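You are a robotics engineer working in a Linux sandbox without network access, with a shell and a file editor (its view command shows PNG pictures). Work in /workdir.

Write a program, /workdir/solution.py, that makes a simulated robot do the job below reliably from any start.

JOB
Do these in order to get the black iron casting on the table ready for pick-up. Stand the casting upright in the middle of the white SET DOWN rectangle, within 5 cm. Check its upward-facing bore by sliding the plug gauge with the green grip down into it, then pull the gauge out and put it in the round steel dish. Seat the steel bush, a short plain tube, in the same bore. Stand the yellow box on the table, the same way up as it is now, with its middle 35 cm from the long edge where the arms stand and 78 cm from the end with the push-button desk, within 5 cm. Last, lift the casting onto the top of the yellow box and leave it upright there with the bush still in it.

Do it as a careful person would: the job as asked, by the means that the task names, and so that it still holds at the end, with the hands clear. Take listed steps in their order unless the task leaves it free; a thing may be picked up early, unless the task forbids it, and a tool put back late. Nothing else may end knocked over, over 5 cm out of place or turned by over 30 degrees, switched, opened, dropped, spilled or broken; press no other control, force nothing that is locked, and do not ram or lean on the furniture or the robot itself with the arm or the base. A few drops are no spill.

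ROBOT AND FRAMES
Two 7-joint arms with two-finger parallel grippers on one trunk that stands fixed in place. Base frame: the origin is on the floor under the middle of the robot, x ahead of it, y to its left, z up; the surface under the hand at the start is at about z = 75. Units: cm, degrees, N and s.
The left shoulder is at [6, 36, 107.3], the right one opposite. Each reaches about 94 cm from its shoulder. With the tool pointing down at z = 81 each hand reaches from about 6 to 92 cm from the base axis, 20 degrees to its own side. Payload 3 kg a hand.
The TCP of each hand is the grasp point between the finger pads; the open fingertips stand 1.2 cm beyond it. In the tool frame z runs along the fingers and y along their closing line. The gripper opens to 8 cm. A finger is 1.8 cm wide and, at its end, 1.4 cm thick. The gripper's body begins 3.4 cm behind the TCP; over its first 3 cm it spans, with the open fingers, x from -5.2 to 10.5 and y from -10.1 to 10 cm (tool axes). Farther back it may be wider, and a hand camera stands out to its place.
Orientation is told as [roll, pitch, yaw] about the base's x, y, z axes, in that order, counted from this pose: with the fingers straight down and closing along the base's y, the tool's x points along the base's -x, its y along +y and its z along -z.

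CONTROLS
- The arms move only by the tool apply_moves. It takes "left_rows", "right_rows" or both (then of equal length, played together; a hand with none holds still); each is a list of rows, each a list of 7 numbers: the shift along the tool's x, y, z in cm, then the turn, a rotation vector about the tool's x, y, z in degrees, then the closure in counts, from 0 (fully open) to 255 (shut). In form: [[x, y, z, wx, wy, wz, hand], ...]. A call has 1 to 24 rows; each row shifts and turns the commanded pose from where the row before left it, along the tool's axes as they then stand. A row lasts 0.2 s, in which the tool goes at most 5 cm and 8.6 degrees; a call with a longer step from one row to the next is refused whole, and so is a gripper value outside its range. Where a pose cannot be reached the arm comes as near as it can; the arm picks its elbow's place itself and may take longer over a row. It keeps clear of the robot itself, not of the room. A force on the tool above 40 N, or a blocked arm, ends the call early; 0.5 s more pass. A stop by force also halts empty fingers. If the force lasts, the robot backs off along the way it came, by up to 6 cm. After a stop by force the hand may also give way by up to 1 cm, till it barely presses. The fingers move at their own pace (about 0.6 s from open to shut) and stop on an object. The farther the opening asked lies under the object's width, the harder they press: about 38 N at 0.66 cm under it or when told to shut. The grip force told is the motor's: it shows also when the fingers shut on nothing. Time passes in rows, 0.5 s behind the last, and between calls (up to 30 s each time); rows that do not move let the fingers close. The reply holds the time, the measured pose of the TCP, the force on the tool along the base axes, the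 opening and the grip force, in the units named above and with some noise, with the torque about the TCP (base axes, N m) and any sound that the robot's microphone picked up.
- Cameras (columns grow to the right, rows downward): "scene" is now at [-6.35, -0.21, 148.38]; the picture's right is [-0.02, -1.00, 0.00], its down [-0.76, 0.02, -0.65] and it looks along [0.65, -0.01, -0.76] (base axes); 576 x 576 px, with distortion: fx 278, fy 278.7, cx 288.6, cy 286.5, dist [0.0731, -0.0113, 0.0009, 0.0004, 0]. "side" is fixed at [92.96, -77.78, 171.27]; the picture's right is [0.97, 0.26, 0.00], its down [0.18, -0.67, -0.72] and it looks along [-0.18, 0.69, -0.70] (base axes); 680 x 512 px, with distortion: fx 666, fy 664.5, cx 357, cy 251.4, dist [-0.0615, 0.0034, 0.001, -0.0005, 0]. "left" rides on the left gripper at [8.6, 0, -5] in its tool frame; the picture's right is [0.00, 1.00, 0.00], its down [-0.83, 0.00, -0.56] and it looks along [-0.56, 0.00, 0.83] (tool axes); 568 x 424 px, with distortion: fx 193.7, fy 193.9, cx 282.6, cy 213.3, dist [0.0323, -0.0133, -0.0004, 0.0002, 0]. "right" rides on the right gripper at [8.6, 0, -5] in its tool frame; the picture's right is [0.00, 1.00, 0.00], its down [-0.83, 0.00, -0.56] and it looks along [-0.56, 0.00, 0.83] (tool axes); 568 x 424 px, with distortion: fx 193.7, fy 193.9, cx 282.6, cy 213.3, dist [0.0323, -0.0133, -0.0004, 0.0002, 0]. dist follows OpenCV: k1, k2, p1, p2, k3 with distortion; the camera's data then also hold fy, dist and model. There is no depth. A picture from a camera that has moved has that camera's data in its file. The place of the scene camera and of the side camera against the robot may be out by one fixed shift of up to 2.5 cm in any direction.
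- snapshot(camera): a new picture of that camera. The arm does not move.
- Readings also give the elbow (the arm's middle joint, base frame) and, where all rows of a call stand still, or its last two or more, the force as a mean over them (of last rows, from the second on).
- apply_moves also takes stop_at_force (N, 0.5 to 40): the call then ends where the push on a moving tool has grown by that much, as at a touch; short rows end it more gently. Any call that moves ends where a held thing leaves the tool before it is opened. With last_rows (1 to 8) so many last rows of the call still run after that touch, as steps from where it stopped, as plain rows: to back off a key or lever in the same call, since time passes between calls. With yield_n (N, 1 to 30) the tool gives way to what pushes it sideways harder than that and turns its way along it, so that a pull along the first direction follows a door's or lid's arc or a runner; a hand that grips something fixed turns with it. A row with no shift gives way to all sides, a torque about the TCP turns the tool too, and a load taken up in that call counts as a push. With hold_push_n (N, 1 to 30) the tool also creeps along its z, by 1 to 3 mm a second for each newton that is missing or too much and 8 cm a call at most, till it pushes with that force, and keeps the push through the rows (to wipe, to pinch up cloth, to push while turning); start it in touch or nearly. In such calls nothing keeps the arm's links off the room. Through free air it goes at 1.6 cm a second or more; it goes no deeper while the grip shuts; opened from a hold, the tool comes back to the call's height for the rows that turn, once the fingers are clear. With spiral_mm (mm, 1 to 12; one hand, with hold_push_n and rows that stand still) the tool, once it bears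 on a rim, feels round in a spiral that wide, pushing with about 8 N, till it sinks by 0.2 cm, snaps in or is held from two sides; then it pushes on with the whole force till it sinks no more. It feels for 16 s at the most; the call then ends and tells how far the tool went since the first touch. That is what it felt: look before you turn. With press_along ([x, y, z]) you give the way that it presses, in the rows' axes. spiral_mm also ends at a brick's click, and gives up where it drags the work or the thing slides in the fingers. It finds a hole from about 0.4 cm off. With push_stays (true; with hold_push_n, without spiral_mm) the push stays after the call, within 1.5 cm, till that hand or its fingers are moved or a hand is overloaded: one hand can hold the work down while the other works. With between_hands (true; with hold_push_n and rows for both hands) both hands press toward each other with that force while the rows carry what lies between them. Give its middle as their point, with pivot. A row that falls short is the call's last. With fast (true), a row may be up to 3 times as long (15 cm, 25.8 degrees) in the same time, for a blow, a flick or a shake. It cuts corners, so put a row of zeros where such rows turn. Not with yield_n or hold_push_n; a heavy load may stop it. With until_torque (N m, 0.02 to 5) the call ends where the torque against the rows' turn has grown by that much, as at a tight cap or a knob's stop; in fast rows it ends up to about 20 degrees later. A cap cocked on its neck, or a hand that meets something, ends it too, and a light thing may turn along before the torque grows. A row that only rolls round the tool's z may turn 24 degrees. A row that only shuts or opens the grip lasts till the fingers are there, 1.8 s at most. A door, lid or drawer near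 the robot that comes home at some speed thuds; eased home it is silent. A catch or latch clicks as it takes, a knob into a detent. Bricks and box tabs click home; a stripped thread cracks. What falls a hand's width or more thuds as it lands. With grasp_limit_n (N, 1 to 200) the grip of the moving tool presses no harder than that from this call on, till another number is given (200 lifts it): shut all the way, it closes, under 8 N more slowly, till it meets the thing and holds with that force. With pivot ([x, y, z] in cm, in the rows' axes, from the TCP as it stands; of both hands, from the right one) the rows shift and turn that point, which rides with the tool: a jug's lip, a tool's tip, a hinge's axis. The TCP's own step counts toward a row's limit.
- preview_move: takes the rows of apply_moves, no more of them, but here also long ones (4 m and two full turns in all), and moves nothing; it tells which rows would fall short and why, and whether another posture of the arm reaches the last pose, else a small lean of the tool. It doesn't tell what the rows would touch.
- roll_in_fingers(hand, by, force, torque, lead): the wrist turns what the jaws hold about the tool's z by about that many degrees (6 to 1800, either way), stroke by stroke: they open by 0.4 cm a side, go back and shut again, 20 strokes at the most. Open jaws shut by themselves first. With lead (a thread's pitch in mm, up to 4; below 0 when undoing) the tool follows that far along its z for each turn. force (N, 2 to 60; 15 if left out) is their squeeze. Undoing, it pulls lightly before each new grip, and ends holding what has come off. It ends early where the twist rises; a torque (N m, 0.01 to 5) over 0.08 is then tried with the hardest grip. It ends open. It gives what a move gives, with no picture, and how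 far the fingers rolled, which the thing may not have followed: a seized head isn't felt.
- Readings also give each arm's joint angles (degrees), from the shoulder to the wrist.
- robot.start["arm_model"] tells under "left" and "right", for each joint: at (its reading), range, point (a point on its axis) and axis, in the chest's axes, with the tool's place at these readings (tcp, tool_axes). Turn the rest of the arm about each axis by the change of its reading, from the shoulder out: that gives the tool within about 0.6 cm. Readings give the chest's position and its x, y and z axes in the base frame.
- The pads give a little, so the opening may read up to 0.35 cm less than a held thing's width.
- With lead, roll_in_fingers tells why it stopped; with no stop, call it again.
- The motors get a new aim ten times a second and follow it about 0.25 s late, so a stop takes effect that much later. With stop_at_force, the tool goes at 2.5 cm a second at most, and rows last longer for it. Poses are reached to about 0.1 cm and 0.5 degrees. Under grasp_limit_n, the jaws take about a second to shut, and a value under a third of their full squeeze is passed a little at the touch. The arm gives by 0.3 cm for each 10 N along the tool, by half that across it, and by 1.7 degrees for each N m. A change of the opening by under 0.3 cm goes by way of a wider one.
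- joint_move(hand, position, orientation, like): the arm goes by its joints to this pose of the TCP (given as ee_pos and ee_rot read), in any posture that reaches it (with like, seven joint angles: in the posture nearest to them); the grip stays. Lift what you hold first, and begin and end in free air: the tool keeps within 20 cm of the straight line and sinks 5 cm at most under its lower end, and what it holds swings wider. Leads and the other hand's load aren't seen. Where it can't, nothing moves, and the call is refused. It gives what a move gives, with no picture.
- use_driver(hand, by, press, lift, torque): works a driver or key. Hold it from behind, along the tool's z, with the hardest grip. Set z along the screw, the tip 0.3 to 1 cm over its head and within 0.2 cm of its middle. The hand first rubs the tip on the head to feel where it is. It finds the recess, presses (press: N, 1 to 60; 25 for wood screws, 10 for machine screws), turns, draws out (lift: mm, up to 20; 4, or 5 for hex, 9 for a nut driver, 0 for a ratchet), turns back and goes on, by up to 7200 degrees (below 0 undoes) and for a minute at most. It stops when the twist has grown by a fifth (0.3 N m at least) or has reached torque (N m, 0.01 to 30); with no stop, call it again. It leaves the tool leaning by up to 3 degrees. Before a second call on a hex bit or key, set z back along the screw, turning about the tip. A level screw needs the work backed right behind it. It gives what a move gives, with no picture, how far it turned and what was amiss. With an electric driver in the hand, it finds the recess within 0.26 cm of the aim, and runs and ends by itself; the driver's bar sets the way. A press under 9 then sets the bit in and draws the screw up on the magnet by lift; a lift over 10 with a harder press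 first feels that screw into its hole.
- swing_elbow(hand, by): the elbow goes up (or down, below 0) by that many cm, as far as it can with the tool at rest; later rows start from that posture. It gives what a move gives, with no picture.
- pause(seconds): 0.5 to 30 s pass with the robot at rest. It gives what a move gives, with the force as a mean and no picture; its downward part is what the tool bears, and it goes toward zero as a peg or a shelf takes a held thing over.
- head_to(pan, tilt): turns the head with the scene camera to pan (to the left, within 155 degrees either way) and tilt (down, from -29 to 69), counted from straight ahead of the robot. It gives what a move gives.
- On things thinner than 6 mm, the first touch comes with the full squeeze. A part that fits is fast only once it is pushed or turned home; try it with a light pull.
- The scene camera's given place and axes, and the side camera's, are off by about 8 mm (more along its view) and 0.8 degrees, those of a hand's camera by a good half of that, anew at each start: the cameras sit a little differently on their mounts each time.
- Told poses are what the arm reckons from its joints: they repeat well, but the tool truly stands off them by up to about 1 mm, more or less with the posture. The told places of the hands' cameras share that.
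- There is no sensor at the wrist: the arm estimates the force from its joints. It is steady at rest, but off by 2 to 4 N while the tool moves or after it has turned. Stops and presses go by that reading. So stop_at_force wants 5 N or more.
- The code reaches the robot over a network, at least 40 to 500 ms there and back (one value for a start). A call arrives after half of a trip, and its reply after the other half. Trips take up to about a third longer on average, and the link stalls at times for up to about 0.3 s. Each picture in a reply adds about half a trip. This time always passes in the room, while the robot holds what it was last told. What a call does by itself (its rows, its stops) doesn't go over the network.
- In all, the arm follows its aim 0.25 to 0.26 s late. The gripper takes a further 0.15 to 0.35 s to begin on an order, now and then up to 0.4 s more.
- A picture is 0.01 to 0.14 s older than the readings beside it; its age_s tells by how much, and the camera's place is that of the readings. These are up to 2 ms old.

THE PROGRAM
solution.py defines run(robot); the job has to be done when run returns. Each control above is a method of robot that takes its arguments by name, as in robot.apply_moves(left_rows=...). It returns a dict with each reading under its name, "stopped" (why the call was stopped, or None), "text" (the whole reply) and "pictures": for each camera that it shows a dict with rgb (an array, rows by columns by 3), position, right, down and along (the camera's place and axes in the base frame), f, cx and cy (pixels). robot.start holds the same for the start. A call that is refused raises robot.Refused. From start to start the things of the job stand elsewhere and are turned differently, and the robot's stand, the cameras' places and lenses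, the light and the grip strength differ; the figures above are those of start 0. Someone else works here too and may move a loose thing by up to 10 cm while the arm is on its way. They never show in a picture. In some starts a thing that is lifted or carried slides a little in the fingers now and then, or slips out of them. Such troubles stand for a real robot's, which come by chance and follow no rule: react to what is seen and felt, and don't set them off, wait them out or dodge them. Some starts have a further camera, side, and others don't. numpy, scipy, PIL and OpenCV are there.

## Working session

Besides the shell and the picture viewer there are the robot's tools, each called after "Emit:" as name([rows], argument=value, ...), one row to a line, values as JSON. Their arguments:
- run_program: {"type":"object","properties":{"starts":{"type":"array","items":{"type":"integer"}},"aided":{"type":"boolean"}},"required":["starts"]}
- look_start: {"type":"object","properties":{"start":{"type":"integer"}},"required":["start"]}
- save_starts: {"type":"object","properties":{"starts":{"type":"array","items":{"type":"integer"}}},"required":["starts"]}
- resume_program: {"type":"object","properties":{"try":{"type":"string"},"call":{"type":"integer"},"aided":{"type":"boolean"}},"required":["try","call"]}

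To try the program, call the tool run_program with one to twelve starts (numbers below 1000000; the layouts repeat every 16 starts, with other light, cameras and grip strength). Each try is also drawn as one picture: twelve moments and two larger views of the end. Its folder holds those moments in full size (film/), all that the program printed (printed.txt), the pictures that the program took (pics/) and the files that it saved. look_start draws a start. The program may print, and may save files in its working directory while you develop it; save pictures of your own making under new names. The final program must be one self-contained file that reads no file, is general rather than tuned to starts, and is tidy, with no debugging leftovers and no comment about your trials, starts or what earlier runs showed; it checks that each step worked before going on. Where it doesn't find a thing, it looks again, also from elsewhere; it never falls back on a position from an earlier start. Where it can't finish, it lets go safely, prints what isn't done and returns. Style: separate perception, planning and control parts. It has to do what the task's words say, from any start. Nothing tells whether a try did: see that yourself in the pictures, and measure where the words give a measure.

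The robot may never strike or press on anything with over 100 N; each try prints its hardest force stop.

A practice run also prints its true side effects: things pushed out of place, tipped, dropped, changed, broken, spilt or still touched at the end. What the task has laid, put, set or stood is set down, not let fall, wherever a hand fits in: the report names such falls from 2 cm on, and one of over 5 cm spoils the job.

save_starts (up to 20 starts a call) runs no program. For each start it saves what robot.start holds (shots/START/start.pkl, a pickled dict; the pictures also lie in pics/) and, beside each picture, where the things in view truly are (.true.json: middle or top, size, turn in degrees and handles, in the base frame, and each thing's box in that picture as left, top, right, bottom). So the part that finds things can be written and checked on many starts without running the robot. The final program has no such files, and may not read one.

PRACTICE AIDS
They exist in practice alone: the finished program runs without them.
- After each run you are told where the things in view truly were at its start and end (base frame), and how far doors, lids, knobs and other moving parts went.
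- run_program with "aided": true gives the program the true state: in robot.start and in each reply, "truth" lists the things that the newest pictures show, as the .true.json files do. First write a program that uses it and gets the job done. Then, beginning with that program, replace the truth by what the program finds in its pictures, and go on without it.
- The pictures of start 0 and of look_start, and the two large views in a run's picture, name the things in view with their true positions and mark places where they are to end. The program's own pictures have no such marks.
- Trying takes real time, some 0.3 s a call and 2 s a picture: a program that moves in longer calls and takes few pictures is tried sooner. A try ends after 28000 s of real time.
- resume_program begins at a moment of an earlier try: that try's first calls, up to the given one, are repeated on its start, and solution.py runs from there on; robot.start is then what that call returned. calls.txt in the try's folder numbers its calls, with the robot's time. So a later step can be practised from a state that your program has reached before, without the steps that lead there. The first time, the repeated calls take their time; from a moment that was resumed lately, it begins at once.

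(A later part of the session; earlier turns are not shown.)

```bash
cd /workdir; wc -l src/*.py; cat build.sh; cat src/0_shapes.py; cat src/1_perception.py
```

```text
  156 src/0_shapes.py
  343 src/1_perception.py
   45 src/1_truth.py
  571 src/2_planning.py
  172 src/3_control.py
  486 src/4_job.py
   89 src/9_debug.py
 1862 total
#!/bin/bash
cd /workdir/src
P=1_perception.py; [ "$1" = truth ] && P=1_truth.py
if [ "$1" = final ]; then cat 0_shapes.py $P 2_planning.py 3_control.py 4_job.py > ../solution.py
else cat 0_shapes.py $P 2_planning.py 3_control.py 4_job.py 9_debug.py > ../solution.py; fi
python -m py_compile ../solution.py
"""Get the iron casting ready for pick-up.

The casting is heavier than one hand's payload, so both hands carry it, each by one of its long walls.
One hand takes the plug gauge and the bush by their tops and feels them into the bore. The yellow box
is pinched at a free edge and drawn to its place.

Lengths are in cm, angles in degrees, forces in N, all in the base frame unless said otherwise.
A *place* is [x, y, z, yaw] of a thing's foot. A *pose* is [x, y, z, yaw, tilt] of a TCP: the fingers
point down, lean by tilt toward the heading yaw, and close along the level line across that heading.
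"""
import itertools
from dataclasses import dataclass

import cv2
import numpy as np
from scipy import ndimage, optimize
from scipy.spatial.transform import Rotation

# ======================================================================================================
# Shapes of the things, each in its own frame
# ======================================================================================================

SIDES = ("left", "right")
TABLE = 75.0
BOX_FROM_EDGE, BOX_FROM_END = 35.0, 78.0
TOLERANCE = 5.0

# From the middle of the rectangle: about where the table's corner at the push-button desk is, and the part of
# the table on which things are sought.
TABLE_CORNER = (-36.0, 41.0, 0.0)
TABLE_MIDDLE, TABLE_REACH = (-5.0, -20.0, 0.0), (31.0, 61.0)

# Casting: the origin lies under the bore, x points to its closed end and y to its tall wall.
CASTING_MIDDLE = (3.5, 0.35, 0.0)
CASTING_WEIGHT = 31.0
BORE_TOP, BORE_BOTTOM = 5.0, 1.2
TALL_WALL_GRIP, LOW_WALL_GRIP = (-0.3, 4.5, 8.4), (5.0, -3.5, 4.2)

# Box: the origin lies under its middle and its open side faces -x.
BOX_TOP = 21.6
BOX_TOP_MIDDLE = (0.8, 0.0, BOX_TOP)

DISH_RIM, DISH_FLOOR = 4.2, 1.4

# How high a peg's foot stands in each of its homes, and how high it comes in. A spot is a free place on the table.
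SEATS = {"casting": BORE_BOTTOM, "dish": DISH_FLOOR, "spot": 0.0}
ENTRIES = {"casting": BORE_TOP + 2.6, "dish": DISH_RIM + 2.0, "spot": 3.0}


@dataclass(frozen=True)
class Peg:
    """An upright cylinder that goes into the bore."""
    length: float
    width: float
    pinch: float  # how much of its upper end the fingers take
    waist: float  # how far from its foot they take it when it lies
    waist_width: float


PEGS = {"gauge": Peg(10.4, 3.2, 2.2, 5.8, 1.8), "bush": Peg(5.2, 2.8, 2.6, 3.9, 2.8)}

# Solids are upright prisms: x from, x to, y from, y to, top, and a radius added round them.
SOLIDS = {
    "casting": [(-4.0, 11.0, -4.65, 5.35, 1.2, 0), (0, 0, 0, 0, BORE_TOP, 2.2), (-3.5, 7.5, -4.4, -2.6, 5.0, 0),
                (7.0, 10.8, -3.5, 5.2, 4.4, 0), (-2.2, 1.8, 3.7, 5.3, 9.9, 0), (1.8, 2.8, 3.7, 5.3, 9.2, 0),
                (2.8, 3.8, 3.7, 5.3, 8.2, 0), (3.8, 5.0, 3.7, 5.3, 7.3, 0), (5.0, 8.3, 3.7, 5.3, 6.2, 0),
                (-4.0, -2.9, 1.3, 4.9, 6.45, 0), (-4.0, -1.2, 0.5, 3.7, 5.7, 0)],
    "gauge": [(0, 0, 0, 0, 10.4, 1.6)],
    "bush": [(0, 0, 0, 0, 5.2, 1.4)],
    "lying gauge": [(-4.2, 4.2, 0, 0, 3.2, 1.6)],
    "lying bush": [(-1.8, 1.8, 0, 0, 2.8, 1.4)],
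    "dish": [(0, 0, 0, 0, DISH_RIM, 7.5)],
    "spot": [],
    "pole": [(0, 0, 0, 0, 160, 4.5)],
    "box": [(-6.4, 7.8, -12.5, 12.5, BOX_TOP, 0), (-7.8, -6.4, -12.5, -12.2, BOX_TOP, 0),
            (-7.8, -6.4, 12.2, 12.5, BOX_TOP, 0)],
    # The furniture of the cell, from the middle of the rectangle: table, push-button desk, small parts,
    # the fences at both ends, the machine's low fixture and its tall parts.
    "area": [(-200, 200, -200, 200, 0, 0), (-8, 30, 26, 45, 10.5, 0), (13, 60, -17, 45, 3.3, 0), (19, 32, -36, -17, 3.3, 0),
             (-46, 200, 41, 200, 200, 0), (-46, 200, -200, -100, 200, 0), (19, 200, -200, -67, 14, 0),
             (35, 200, -200, -67, 200, 0), (48, 200, -200, 200, 200, 0)],
}


def lying(place):
    """A lying peg's place is under its middle, heads toward its foot and has its tilt as a fifth number."""
    return len(place) > 4


def shape_of(name, place):
    return "lying " + name if lying(place) else name


def to_base(place, points):
    """Points given in the frame of a place (or of many places), in the base frame."""
    place, points = np.asarray(place, float), np.asarray(points, float)
    c, s = np.cos(np.radians(place[..., 3])), np.sin(np.radians(place[..., 3]))
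    x, y, z = points[..., 0], points[..., 1], points[..., 2]
    return np.stack(np.broadcast_arrays(c * x - s * y, s * x + c * y, z), -1) + place[..., :3]


def to_local(place, points):
    return to_base([0, 0, 0, -place[3]], np.asarray(points, float) - place[:3])


def gap_to(name, place, points):
    """The distance from points to a thing."""
    local = to_local(place, points).astype(np.float32)
    gap = np.full(local.shape[:-1], np.inf, np.float32)
    for x0, x1, y0, y1, top, radius in SOLIDS[shape_of(name, place)]:
        dx = np.maximum(np.abs(local[..., 0] - (x0 + x1) / 2) - (x1 - x0) / 2, 0)
        dy = np.maximum(np.abs(local[..., 1] - (y0 + y1) / 2) - (y1 - y0) / 2, 0)
        aside = np.maximum(np.sqrt(dx * dx + dy * dy) - radius, 0)
        above = np.maximum(local[..., 2] - top, 0)
        gap = np.minimum(gap, np.sqrt(aside * aside + above * above))
    return gap


def attitude(poses):
    """The tool's axes, as columns, at one or many poses."""
    yaw, tilt = np.radians(poses[..., 3]), np.radians(poses[..., 4])
    c, s, ct, st = np.cos(yaw), np.sin(yaw), np.cos(tilt), np.sin(tilt)
    return np.stack([np.stack([-ct * c, -ct * s, -st], -1), np.stack([-s, c, 0 * c], -1),
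                     np.stack([st * c, st * s, -ct], -1)], -1)


def shifted(pose, by):
    out = np.array(pose, float)
    out[:3] += by
    return out


def raised(pose, height):
    return shifted(pose, (0, 0, height))


def at_height(pose, height):
    return raised(pose, height - pose[2])


def drawn_back(pose, distance):
    return shifted(pose, -distance * attitude(pose)[:, 2])


def wrap(angle, about=0.0):
    return (angle - about + 180) % 360 - 180 + about


def apart(a, b):
    """The level distance between two points, places or poses."""
    return float(np.hypot(a[0] - b[0], a[1] - b[1]))


class Setback(Exception):
    """A step did not go as planned and has to be taken up again."""


# ======================================================================================================
# Perception
# ======================================================================================================
# Each thing is known by an outline: short pieces of its edges, in its own frame. Places are rated by how
# well the gradients of some pictures agree with the outline there, and the best of them are then fitted
# to the edges themselves.

LIGHT, GREEN, YELLOW, ANY = range(4)  # what is stronger on one side of an edge; ANY is light on either side
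SHADES = np.array([(0.3, 0.5, 0.2), (-0.8, 0.8, 0), (0.3, 0.3, -0.6)], np.float32)  # from the logarithms of R, G, B
FULL_SHADES = np.array([9, 0.4, 0.7], np.float32)
FAINT = 0.035  # a gradient that counts as half an edge
UP, FRONT = (0, 0, 1), (1, 0, 0)
FINGER_ROW = 0.655  # under this share of its height, a hand's picture shows the hand


def pieces(points, tangents, facing, shade):
    """Rows of an outline. A piece shows from the side that it faces, and then has the shade to its left."""
    tangents = tangents / np.linalg.norm(tangents, axis=-1, keepdims=True)
    return np.column_stack([points, *(np.broadcast_to(each, points.shape) for each in (tangents, facing)),
                            np.full(len(points), shade)]).astype(np.float32)


def chain(corners, shade, spacing, facing=UP):
    corners, rows = np.array(corners, float), []
    for start, end in zip(corners, corners[1:]):
        count = max(1, round(np.linalg.norm(end - start) / spacing))
        rows.append(pieces(start + np.outer((np.arange(count) + 0.5) / count, end - start), end - start, facing, shade))
    return np.vstack(rows)


def wall_edges(corners, shade, spacing, side):
    """Edges that show from their left (side 1) or from their right (side -1) alone."""
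    rows = chain(corners, shade, spacing)
    rows[:, 6:9] = side * np.cross(UP, rows[:, 3:6])
    return rows


def oblong(x0, x1, y0, y1, z):
    return [(x0, y0, z), (x1, y0, z), (x1, y1, z), (x0, y1, z), (x0, y0, z)]


def arc(height, radius, shade, count, span=360, facing=UP, centre=(0, 0)):
    """A level arc about the x axis, with the shade inside; with a span under 0, outside."""
    turn = np.radians(span * ((np.arange(count) + 0.5) / count - 0.5))
    out = np.column_stack([np.cos(turn), np.sin(turn), 0 * turn])
    return pieces((*centre, height) + radius * out, np.sign(span) * np.cross(UP, out), facing, shade)


def flanks(radius, low, high, shade, spacing, facing=FRONT):
    """The two sides of a cylinder, whose front is always turned to the camera."""
    return np.vstack([chain([(0, radius, low), (0, radius, high)], shade, spacing, facing),
                      chain([(0, -radius, high), (0, -radius, low)], shade, spacing, facing)])


def box_outline():
    """The bright top with its notch, and the yellow walls against what lies behind them."""
    top = [(x, y, BOX_TOP) for x, y in ((-6.5, -12.4), (7.7, -12.4), (7.7, 12.4), (-6.5, 12.4), (-6.5, 10.3),
                                        (-3.5, 10.3), (-3.5, 2.9), (-6.5, 2.9), (-6.5, -12.4))]
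    rows = [chain(top, LIGHT, 1.2), wall_edges(oblong(-6.5, 7.7, -12.4, 12.4, 0), YELLOW, 1.8, -1)]
    corners, rise = np.array(oblong(-7.7, 7.7, -12.4, 12.4, 0)), (0, 0, BOX_TOP - 1)
    for start, end in zip(corners, corners[1:]):
        outward = np.cross(end - start, UP)
        rows += [chain([start + rise, start], YELLOW, 3, outward), chain([end, end + rise], YELLOW, 3, outward)]
    return rows


def casting_outline():
    """The bright ring round the bore, the white pad, the washer, and the dark body against what lies behind it."""
    base = [(-3.7, -4.3, 0), (-3.7, 5.3, 0), (10.7, 5.3, 0), (10.7, -1.2, 0), (7.4, -4.3, 0), (-3.7, -4.3, 0)]
    crest = [(-1.0, 5.2, 9.9), (1.6, 5.2, 9.8), (5.2, 5.2, 6.2), (8.2, 5.2, 6.1), (8.6, 5.2, 4.5), (10.7, 5.2, 4.4),
             (10.7, -1.2, 4.2), (7.4, -4.3, 4.9)]
    return [arc(BORE_TOP, 2.17, LIGHT, 36), arc(BORE_TOP, 1.55, ANY, 12), arc(2.0, 1.03, LIGHT, 10, centre=(6, 0.4)),
            chain(oblong(2.27, 6.55, -4.08, -2.95, BORE_TOP), LIGHT, 0.35), wall_edges(base, LIGHT, 1.3, 1),
            wall_edges(crest, LIGHT, 1.0, -1), wall_edges([(2.2, -4.3, 4.9), (-3.4, -4.3, 4.9)], LIGHT, 1.0, -1)]


def gauge_outline():
    """The steel head and plug, and the green grip as far as the head does not hide it."""
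    steel = [arc(10.4, 1.55, ANY, 16), flanks(1.55, 9.0, 10.4, ANY, 0.7), arc(9.0, 1.55, ANY, 4, 160, FRONT),
             flanks(1.5, 0, 2.6, ANY, 1.3), arc(2.6, 1.5, ANY, 4, 200, FRONT), arc(0, 1.5, ANY, 4, 160, FRONT)]
    grip = [flanks(0.88, z, z + 0.9, GREEN, 0.2, (8.6 - z, 0, -1.25)) for z in np.arange(2.6, 7.5, 0.9)]
    return steel + grip + [arc(9.0, 1.55, GREEN, 6, -50, FRONT), arc(2.6, 0.95, GREEN, 6, 140, (6, 0, -0.6))]


OUTLINES = {name: np.vstack(rows) for name, rows in {
    "area": [chain(oblong(-10.8, 10.8, -21, 21, 0), LIGHT, 1.2), chain(oblong(-10, 10, -20.2, 20.2, 0)[::-1], LIGHT, 1.2)],
    # From the corner at the push-button desk: the long edge, the end and the dark strip along the end.
    "table": [chain([(0, 0, 0), (0, -100, 0)], ANY, 2.5), chain([(0, 0, 0), (28, 0, 0)], ANY, 0.8),
              chain([(0, -4.6, 0), (28, -4.6, 0)], ANY, 0.8)],
    "box": box_outline(),
    "casting": casting_outline(),
    "ring": [arc(BORE_TOP, 2.17, LIGHT, 24)],
    "dish": [arc(DISH_RIM, 7.5, ANY, 40), arc(DISH_FLOOR, 6.25, ANY, 32)],
    "gauge": gauge_outline(),
    "lying gauge": gauge_outline(),
    "bush": [arc(5.2, 0.48, LIGHT, 8, -360), arc(5.2, 0.73, LIGHT, 12), arc(5.2, 1.2, LIGHT, 16, -360),
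             flanks(1.4, 0, 5.2, ANY, 0.65), arc(0, 1.4, ANY, 6, 160, FRONT)],
    "lying bush": [flanks(1.4, 0, 5.2, ANY, 0.45), arc(0, 1.4, ANY, 10, 160, FRONT), arc(5.2, 1.4, ANY, 10, 160, FRONT),
                   arc(5.2, 1.25, LIGHT, 12, -360, (-0.4, 0, 1))]}.items()}
# For each thing: the step and the turn of the grid on which it is sought, and the least evidence for it
# in a close look and in a survey.
SEARCHES = {"box": (3.0, 12, 0.18, 0.3), "casting": (0.4, 6, 0.2, 0.65), "dish": (0.9, 0, 0.32, 0.7),
            "gauge": (0.6, 0, 0.18, 0.45), "bush": (0.3, 0, 0.36, 0.5),
            "lying gauge": (0.9, 15, 0.22, 0.45), "lying bush": (0.8, 18, 0.25, 0.5)}


def frames(shape, places, eye):
    """The origins and axes of an outline at many places. Round things turn their front to the eye."""
    origins, heading = places[:, :3], to_base(places[:, :4] * (0, 0, 0, 1), FRONT)
    spine, name = np.broadcast_to(UP, origins.shape), shape.split()[-1]
    if shape != name:
        nearer_end = np.where(((eye - origins) * heading).sum(1, keepdims=True) > 0, 1, -1)
        spine = heading * (nearer_end if name == "bush" else -1)
        origins = origins + (0, 0, PEGS[name].width / 2) - spine * PEGS[name].length / 2
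    if name in PEGS:
        heading = np.cross(spine, np.cross(eye - origins, spine)) + 1e-6
        heading /= np.linalg.norm(heading, axis=1, keepdims=True)
    return origins, np.stack([heading, np.cross(spine, heading), spine], 2)


class View:
    """A picture, freed of distortion, and the camera that took it."""

    def __init__(self, camera, picture, error):
        self.camera = camera
        self.lens = np.array([[picture["f"], 0, picture["cx"]], [0, picture["fy"], picture["cy"]], [0, 0, 1]])
        self.told_point = np.array(picture["position"], float)
        self.told_axes = Rotation.from_matrix(np.array([picture[axis] for axis in ("right", "down", "along")]).T)
        self.mount(error)
        rgb = picture["rgb"].astype(np.float32)
        flat = cv2.undistort(np.dstack([rgb, np.ones_like(rgb[..., 0])]), self.lens, np.array(picture["dist"], float))
        self.shades = np.minimum(np.log(flat[..., :3] + 12) @ SHADES.T, FULL_SHADES)
        self.clear = ndimage.binary_erosion(flat[..., 3] > 0.99, iterations=3)
        if camera in SIDES:
            self.clear[int(FINGER_ROW * len(rgb)):] = False
        self.blur = self.gradients = None

    def mount(self, error):
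        """Corrects the camera's told place by a shift and a turn, both in its own axes."""
        self.error = error
        self.point = self.told_point + self.told_axes.apply(error[:3])
        self.axes = (self.told_axes * Rotation.from_rotvec(error[3:], degrees=True)).as_matrix()

    def hide(self, points):
        """Leaves out the part of the picture that a convex thing covers."""
        seen = (points - self.point) @ self.axes @ self.lens.T
        hull = cv2.convexHull(np.int32(seen[:, :2] / seen[:, 2:]))
        self.clear = cv2.fillConvexPoly(self.clear.astype(np.uint8), hull, 0) > 0

    def project(self, shape, places):
        """An outline at many places: the columns and rows of its pieces, their normals toward their shades, and
        their weights, which fall where a piece looks short and are 0 where it faces away."""
        outline, (origins, axes) = OUTLINES[shape], frames(shape, places, self.point)
        turns = (self.lens @ self.axes.T @ axes).astype(np.float32).reshape(-1, 3)
        offsets = ((origins - self.point) @ self.axes @ self.lens.T).astype(np.float32).reshape(-1, 1)
        u, v, depth = (turns @ outline[:, :3].T + offsets).reshape(len(origins), 3, -1).swapaxes(0, 1)
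        du, dv, deeper = (turns @ outline[:, 3:6].T).reshape(len(origins), 3, -1).swapaxes(0, 1)
        eye = ((self.point - origins)[:, None] @ axes)[:, 0].astype(np.float32)
        shown = (eye @ outline[:, 6:9].T > (outline[:, :3] * outline[:, 6:9]).sum(1)) & (depth > 2)
        depth = np.maximum(depth, 2)
        u, v = u / depth, v / depth
        du, dv = du - u * deeper, dv - v * deeper
        length = np.sqrt(du * du + dv * dv) + 1e-6
        return u, v, dv / length, -du / length, shown * np.minimum(length / depth / 6, 1)

    def across(self, shape, u, v, nu, nv, blur):
        """The gradient across the pieces of an outline and along them at these pixels, and where it is valid."""
        if blur != self.blur:
            down, right = np.gradient(blur * cv2.GaussianBlur(self.shades, (0, 0), blur), axis=(0, 1))
            layers = np.stack([right, down, np.ones_like(down)], -1) * self.clear[..., None, None]
            self.blur, self.gradients = blur, np.vstack(np.moveaxis(layers, 2, 0))
        rows = np.clip(v, 0, len(self.clear) - 1) + OUTLINES[shape][:, 9] % ANY * len(self.clear)
        right, down, valid = np.moveaxis(cv2.remap(self.gradients, u, rows, cv2.INTER_LINEAR), 2, 0)
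        return right * nu + down * nv, right * nv - down * nu, valid

    def nearest_edges(self, shape, place, reach):
        """For each piece of an outline: its normal, how far along that normal the picture has an edge within
        some pixels of it, and how clear that edge is."""
        u, v, nu, nv, weight = (each[0] for each in self.project(shape, place[None]))
        offsets = np.arange(-reach, reach + 0.1, 0.5, dtype=np.float32)[:, None]
        across, along, valid = self.across(shape, u + offsets * nu, v + offsets * nv, nu, nv, 1.0)
        strength = np.where(OUTLINES[shape][:, 9] == ANY, np.abs(across), across)
        before, at, after = strength[:-2], strength[1:-1], strength[2:]
        clarity = np.clip(at - np.abs(along[1:-1]), 0, None) * (at >= before) * (at > after) * (valid.min(0) > 0.99)
        clarity = weight * clarity ** 2 / (clarity ** 2 + FAINT ** 2)
        peak = (clarity * (1 - 0.5 * np.abs(offsets[1:-1]) / reach)).argmax(0), np.arange(len(u))
        between = np.clip(0.25 * (before - after) / np.minimum(before - 2 * at + after, -1e-6), -0.5, 0.5)
        return nu, nv, u * nu + v * nv + (offsets[1:-1] + between)[peak], clarity[peak]


def rate(shape, views, places, step=0.0):
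    """How well pictures bear out an outline at many places that lie a step apart: the mean agreement of the
    pieces in sight, from -1 to 1, and how many whole outlines are in sight."""
    agreement, seen = np.zeros(len(places)), np.zeros(len(places))
    signed = OUTLINES[shape][:, 9] != ANY
    for view in views:
        blur = max(1.0, round(step * view.lens[0, 0] / (abs(view.point[2] - places[0, 2]) + 8)) / 2)
        for part in np.array_split(np.arange(len(places)), 1 + len(places) * len(signed) // 60000):
            *pixels, weight = view.project(shape, places[part])
            across, along, valid = view.across(shape, *pixels, blur)
            match = np.where(signed, across * np.abs(across), across * across - along * along)
            agreement[part] += (weight * valid * match / (across * across + along * along + FAINT ** 2)).mean(1)
            seen[part] += (weight * valid).mean(1)
    return agreement / (seen + 0.1), seen


def evidence(shape, views, places, step=0.0, without=()):
    """The evidence for a thing at many places. What shows also in some views without the thing does not count."""
    agreement, seen = rate(shape, views, places, step)
    return (agreement - np.maximum(rate(shape, without, places, step)[0], 0)) * (seen + 0.1) / np.sqrt(seen + 0.3)


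def best_places(shape, views, places, step, count, without=()):
    """The places with the most evidence, no two of them alike."""
    ranking, best = places[np.argsort(-evidence(shape, views, places, step, without))[:400 * count]], []
    while len(ranking) and len(best) < count:
        best.append(ranking[0])
        off = ranking - ranking[0]
        ranking = ranking[(np.linalg.norm(off[:, :3], axis=1) > 3 * step) | (np.abs(wrap(off[:, 3])) > 25)]
    return best


def fit(shape, views, place, reaches=(4, 3, 2, 1.5), calibrating=False):
    """Moves a place till the outline lies on the pictures' edges. Calibrating, the hands' cameras move too."""
    def unpack(shift):
        shift = shift * spread
        for view in views if calibrating else ():
            view.mount(shift[3:].reshape(2, 6)[SIDES.index(view.camera)])
        return place + np.pad([shift[0], shift[1], 0, shift[2]], (0, len(place) - 4))

    def positions(shift):
        moved = unpack(shift)[None]
        u, v = np.hstack([np.vstack(view.project(shape, moved)[:2]) for view in views])
        return u * nu + v * nv

    spread = np.array([1, 1, 5] + [0.5] * 12 * calibrating)  # how far each number may well be off
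    shift, unit = np.zeros(len(spread)), np.eye(len(spread))
    for reach in reaches:
        start = unpack(shift)
        nu, nv, edges, clarity = np.hstack([np.vstack(view.nearest_edges(shape, start, reach)) for view in views])
        now = positions(shift)
        slopes = np.column_stack([(positions(shift + 0.02 * nudge) - now) / 0.02 for nudge in unit])
        step = np.zeros(len(spread))
        for _ in range(8):
            weighted = slopes.T * clarity / (1 + ((now + slopes @ step - edges) / (0.2 + reach / 8)) ** 2)
            step = -np.linalg.solve(weighted @ slopes + 0.3 * unit, weighted @ (now - edges) + 0.3 * shift)
        shift += step
    return unpack(shift)


def grid(middle, reach, step, yaws=(0,)):
    """Places round a place, at its level."""
    xs, ys = (np.arange(-round(far / step), round(far / step) + 1) * step for far in np.broadcast_to(reach, 2))
    offsets = np.stack(np.meshgrid(xs, ys, 0, yaws, *[0] * (len(middle) - 4)), -1)
    return offsets.reshape(-1, len(middle)) + middle


def narrow_down(shape, views, places, yaws, without):
    """The few places, near those of a grid and turned by one of some yaws, where a thing most likely is."""
    step, turn = SEARCHES[shape][:2]
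    if shape == "casting":
        rings = best_places("ring", views, places, step, 24)
        places = np.vstack([grid(place, step / 2, step / 2, yaws) for place in rings])
    else:
        places = np.vstack([places + np.eye(places.shape[1])[3] * yaw for yaw in yaws])
    while step > 0.45:
        places = np.vstack([grid(place, step, step / 2, np.unique([-turn / 2, 0, turn / 2]))
                            for place in best_places(shape, views, places, step, 10, without)])
        step, turn = step / 2, turn / 2
    places = best_places(shape, views, places, step, 4, without)
    return places + [place + (0, 0, 0, 180) for place in places[:2] if shape == "box"]


class Eyes:
    """Takes pictures and finds the things in them."""

    def __init__(self, rig):
        self.rig = rig
        self.mounts = {}  # for each hand, how its camera is off its told place
        self.first_views = []  # of the table before anything was moved

    def take(self, camera):
        return View(camera, self.rig.picture(camera), self.mounts.get(camera, np.zeros(6)))

    def rough_area(self):
        """The place of the rectangle as the head's camera sees it, or None."""
        views = [self.take("scene")]
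        ahead = grid(np.array([65, 0, TABLE, 0.0]), (30, 45), 0.7, (-6, -3, 0, 3, 6))
        area = fit("area", views, best_places("area", views, ahead, 0.7, 1)[0])
        return area if evidence("area", views, area[None])[0] > 0.22 else None

    def calibrate(self, views, area):
        """Finds how the hands' cameras sit from their views of the rectangle. Returns its exact place, or None."""
        area = best_places("area", views, grid(area, 7, 0.5), 1.0, 1)[0]
        area = fit("area", views, area, (14, 10, 6, 4, 2, 1.5), calibrating=True)
        for side in SIDES:
            agreement, seen = rate("area", [view for view in views if view.camera == side], area[None])
            if agreement[0] < 0.55 or seen[0] < 0.8:
                return None
        self.mounts, self.first_views = {view.camera: view.error for view in views}, views
        return area

    @staticmethod
    def table_corner(views, area):
        """Where the long edge at the arms meets the end with the push-button desk."""
        about = np.array([*to_base(area, TABLE_CORNER), area[3]])
        return best_places("table", views, grid(about, 6, 0.25), 0.4, 1)[0]

    def find(self, name, views, places, near=None):
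        """The place of a thing, anywhere on the table or round the place where it was; None if it does not show."""
        shapes = [name, "lying " + name][:1 + (name in PEGS)] if near is None else [shape_of(name, near)]
        for shape in shapes if views else ():
            found = self.sightings(name, shape, views, places, near)
            strength, place = max(found, key=lambda sighting: sighting[0])
            if strength > SEARCHES[shape][2 + (near is None)]:
                return place
        return None

    def sightings(self, name, shape, views, places, near):
        """The likely places of a thing, each with the evidence for it."""
        step, turn = SEARCHES[shape][:2]
        middle, reach = (to_base(places["area"], TABLE_MIDDLE), TABLE_REACH) if near is None else (near, 12)
        yaws = [0]
        if turn:
            yaws = np.arange(0, 180 if name == "bush" else 360, turn) if near is None else near[3] + np.arange(-36, 37, turn)
        without, upright = (self.first_views, (0, 90)) if shape != name else ((), (0,))
        groups = [grid(np.array([*middle[:2], TABLE, *upright]), reach, step)]
        if name == "casting" and "box" in places:
            groups.append(grid(np.array([*raised(places["box"], BOX_TOP)[:3], 0]), 14, step))
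        if name in PEGS:
            for thing in ("box", "casting", "dish"):
                groups[0] = groups[0][gap_to(thing, places[thing], groups[0][:, :3] + (0, 0, 0.5)) > 0]
            groups.append(grid(np.array([*raised(places["dish"], DISH_FLOOR)[:3], *upright]), 4.5, step))
        if shape in PEGS:
            groups += [grid(raised(places["casting"], foot), 0.3, step) for foot in np.arange(BORE_BOTTOM, BORE_TOP, 0.9)]
        groups = [group[(np.abs(group[:, :2] - middle[:2]) < np.add(reach, step)).all(1)] for group in groups]
        likely = [place for group in groups if len(group) for place in narrow_down(shape, views, group, yaws, without)]
        likely = np.array([fit(shape, views, place) for place in likely + [near] * (near is not None)])
        strengths = evidence(shape, views, likely, without=without)
        if near is not None:
            strengths[-1] *= 1.25  # things mostly stay where they are
        return list(zip(strengths, likely))
```

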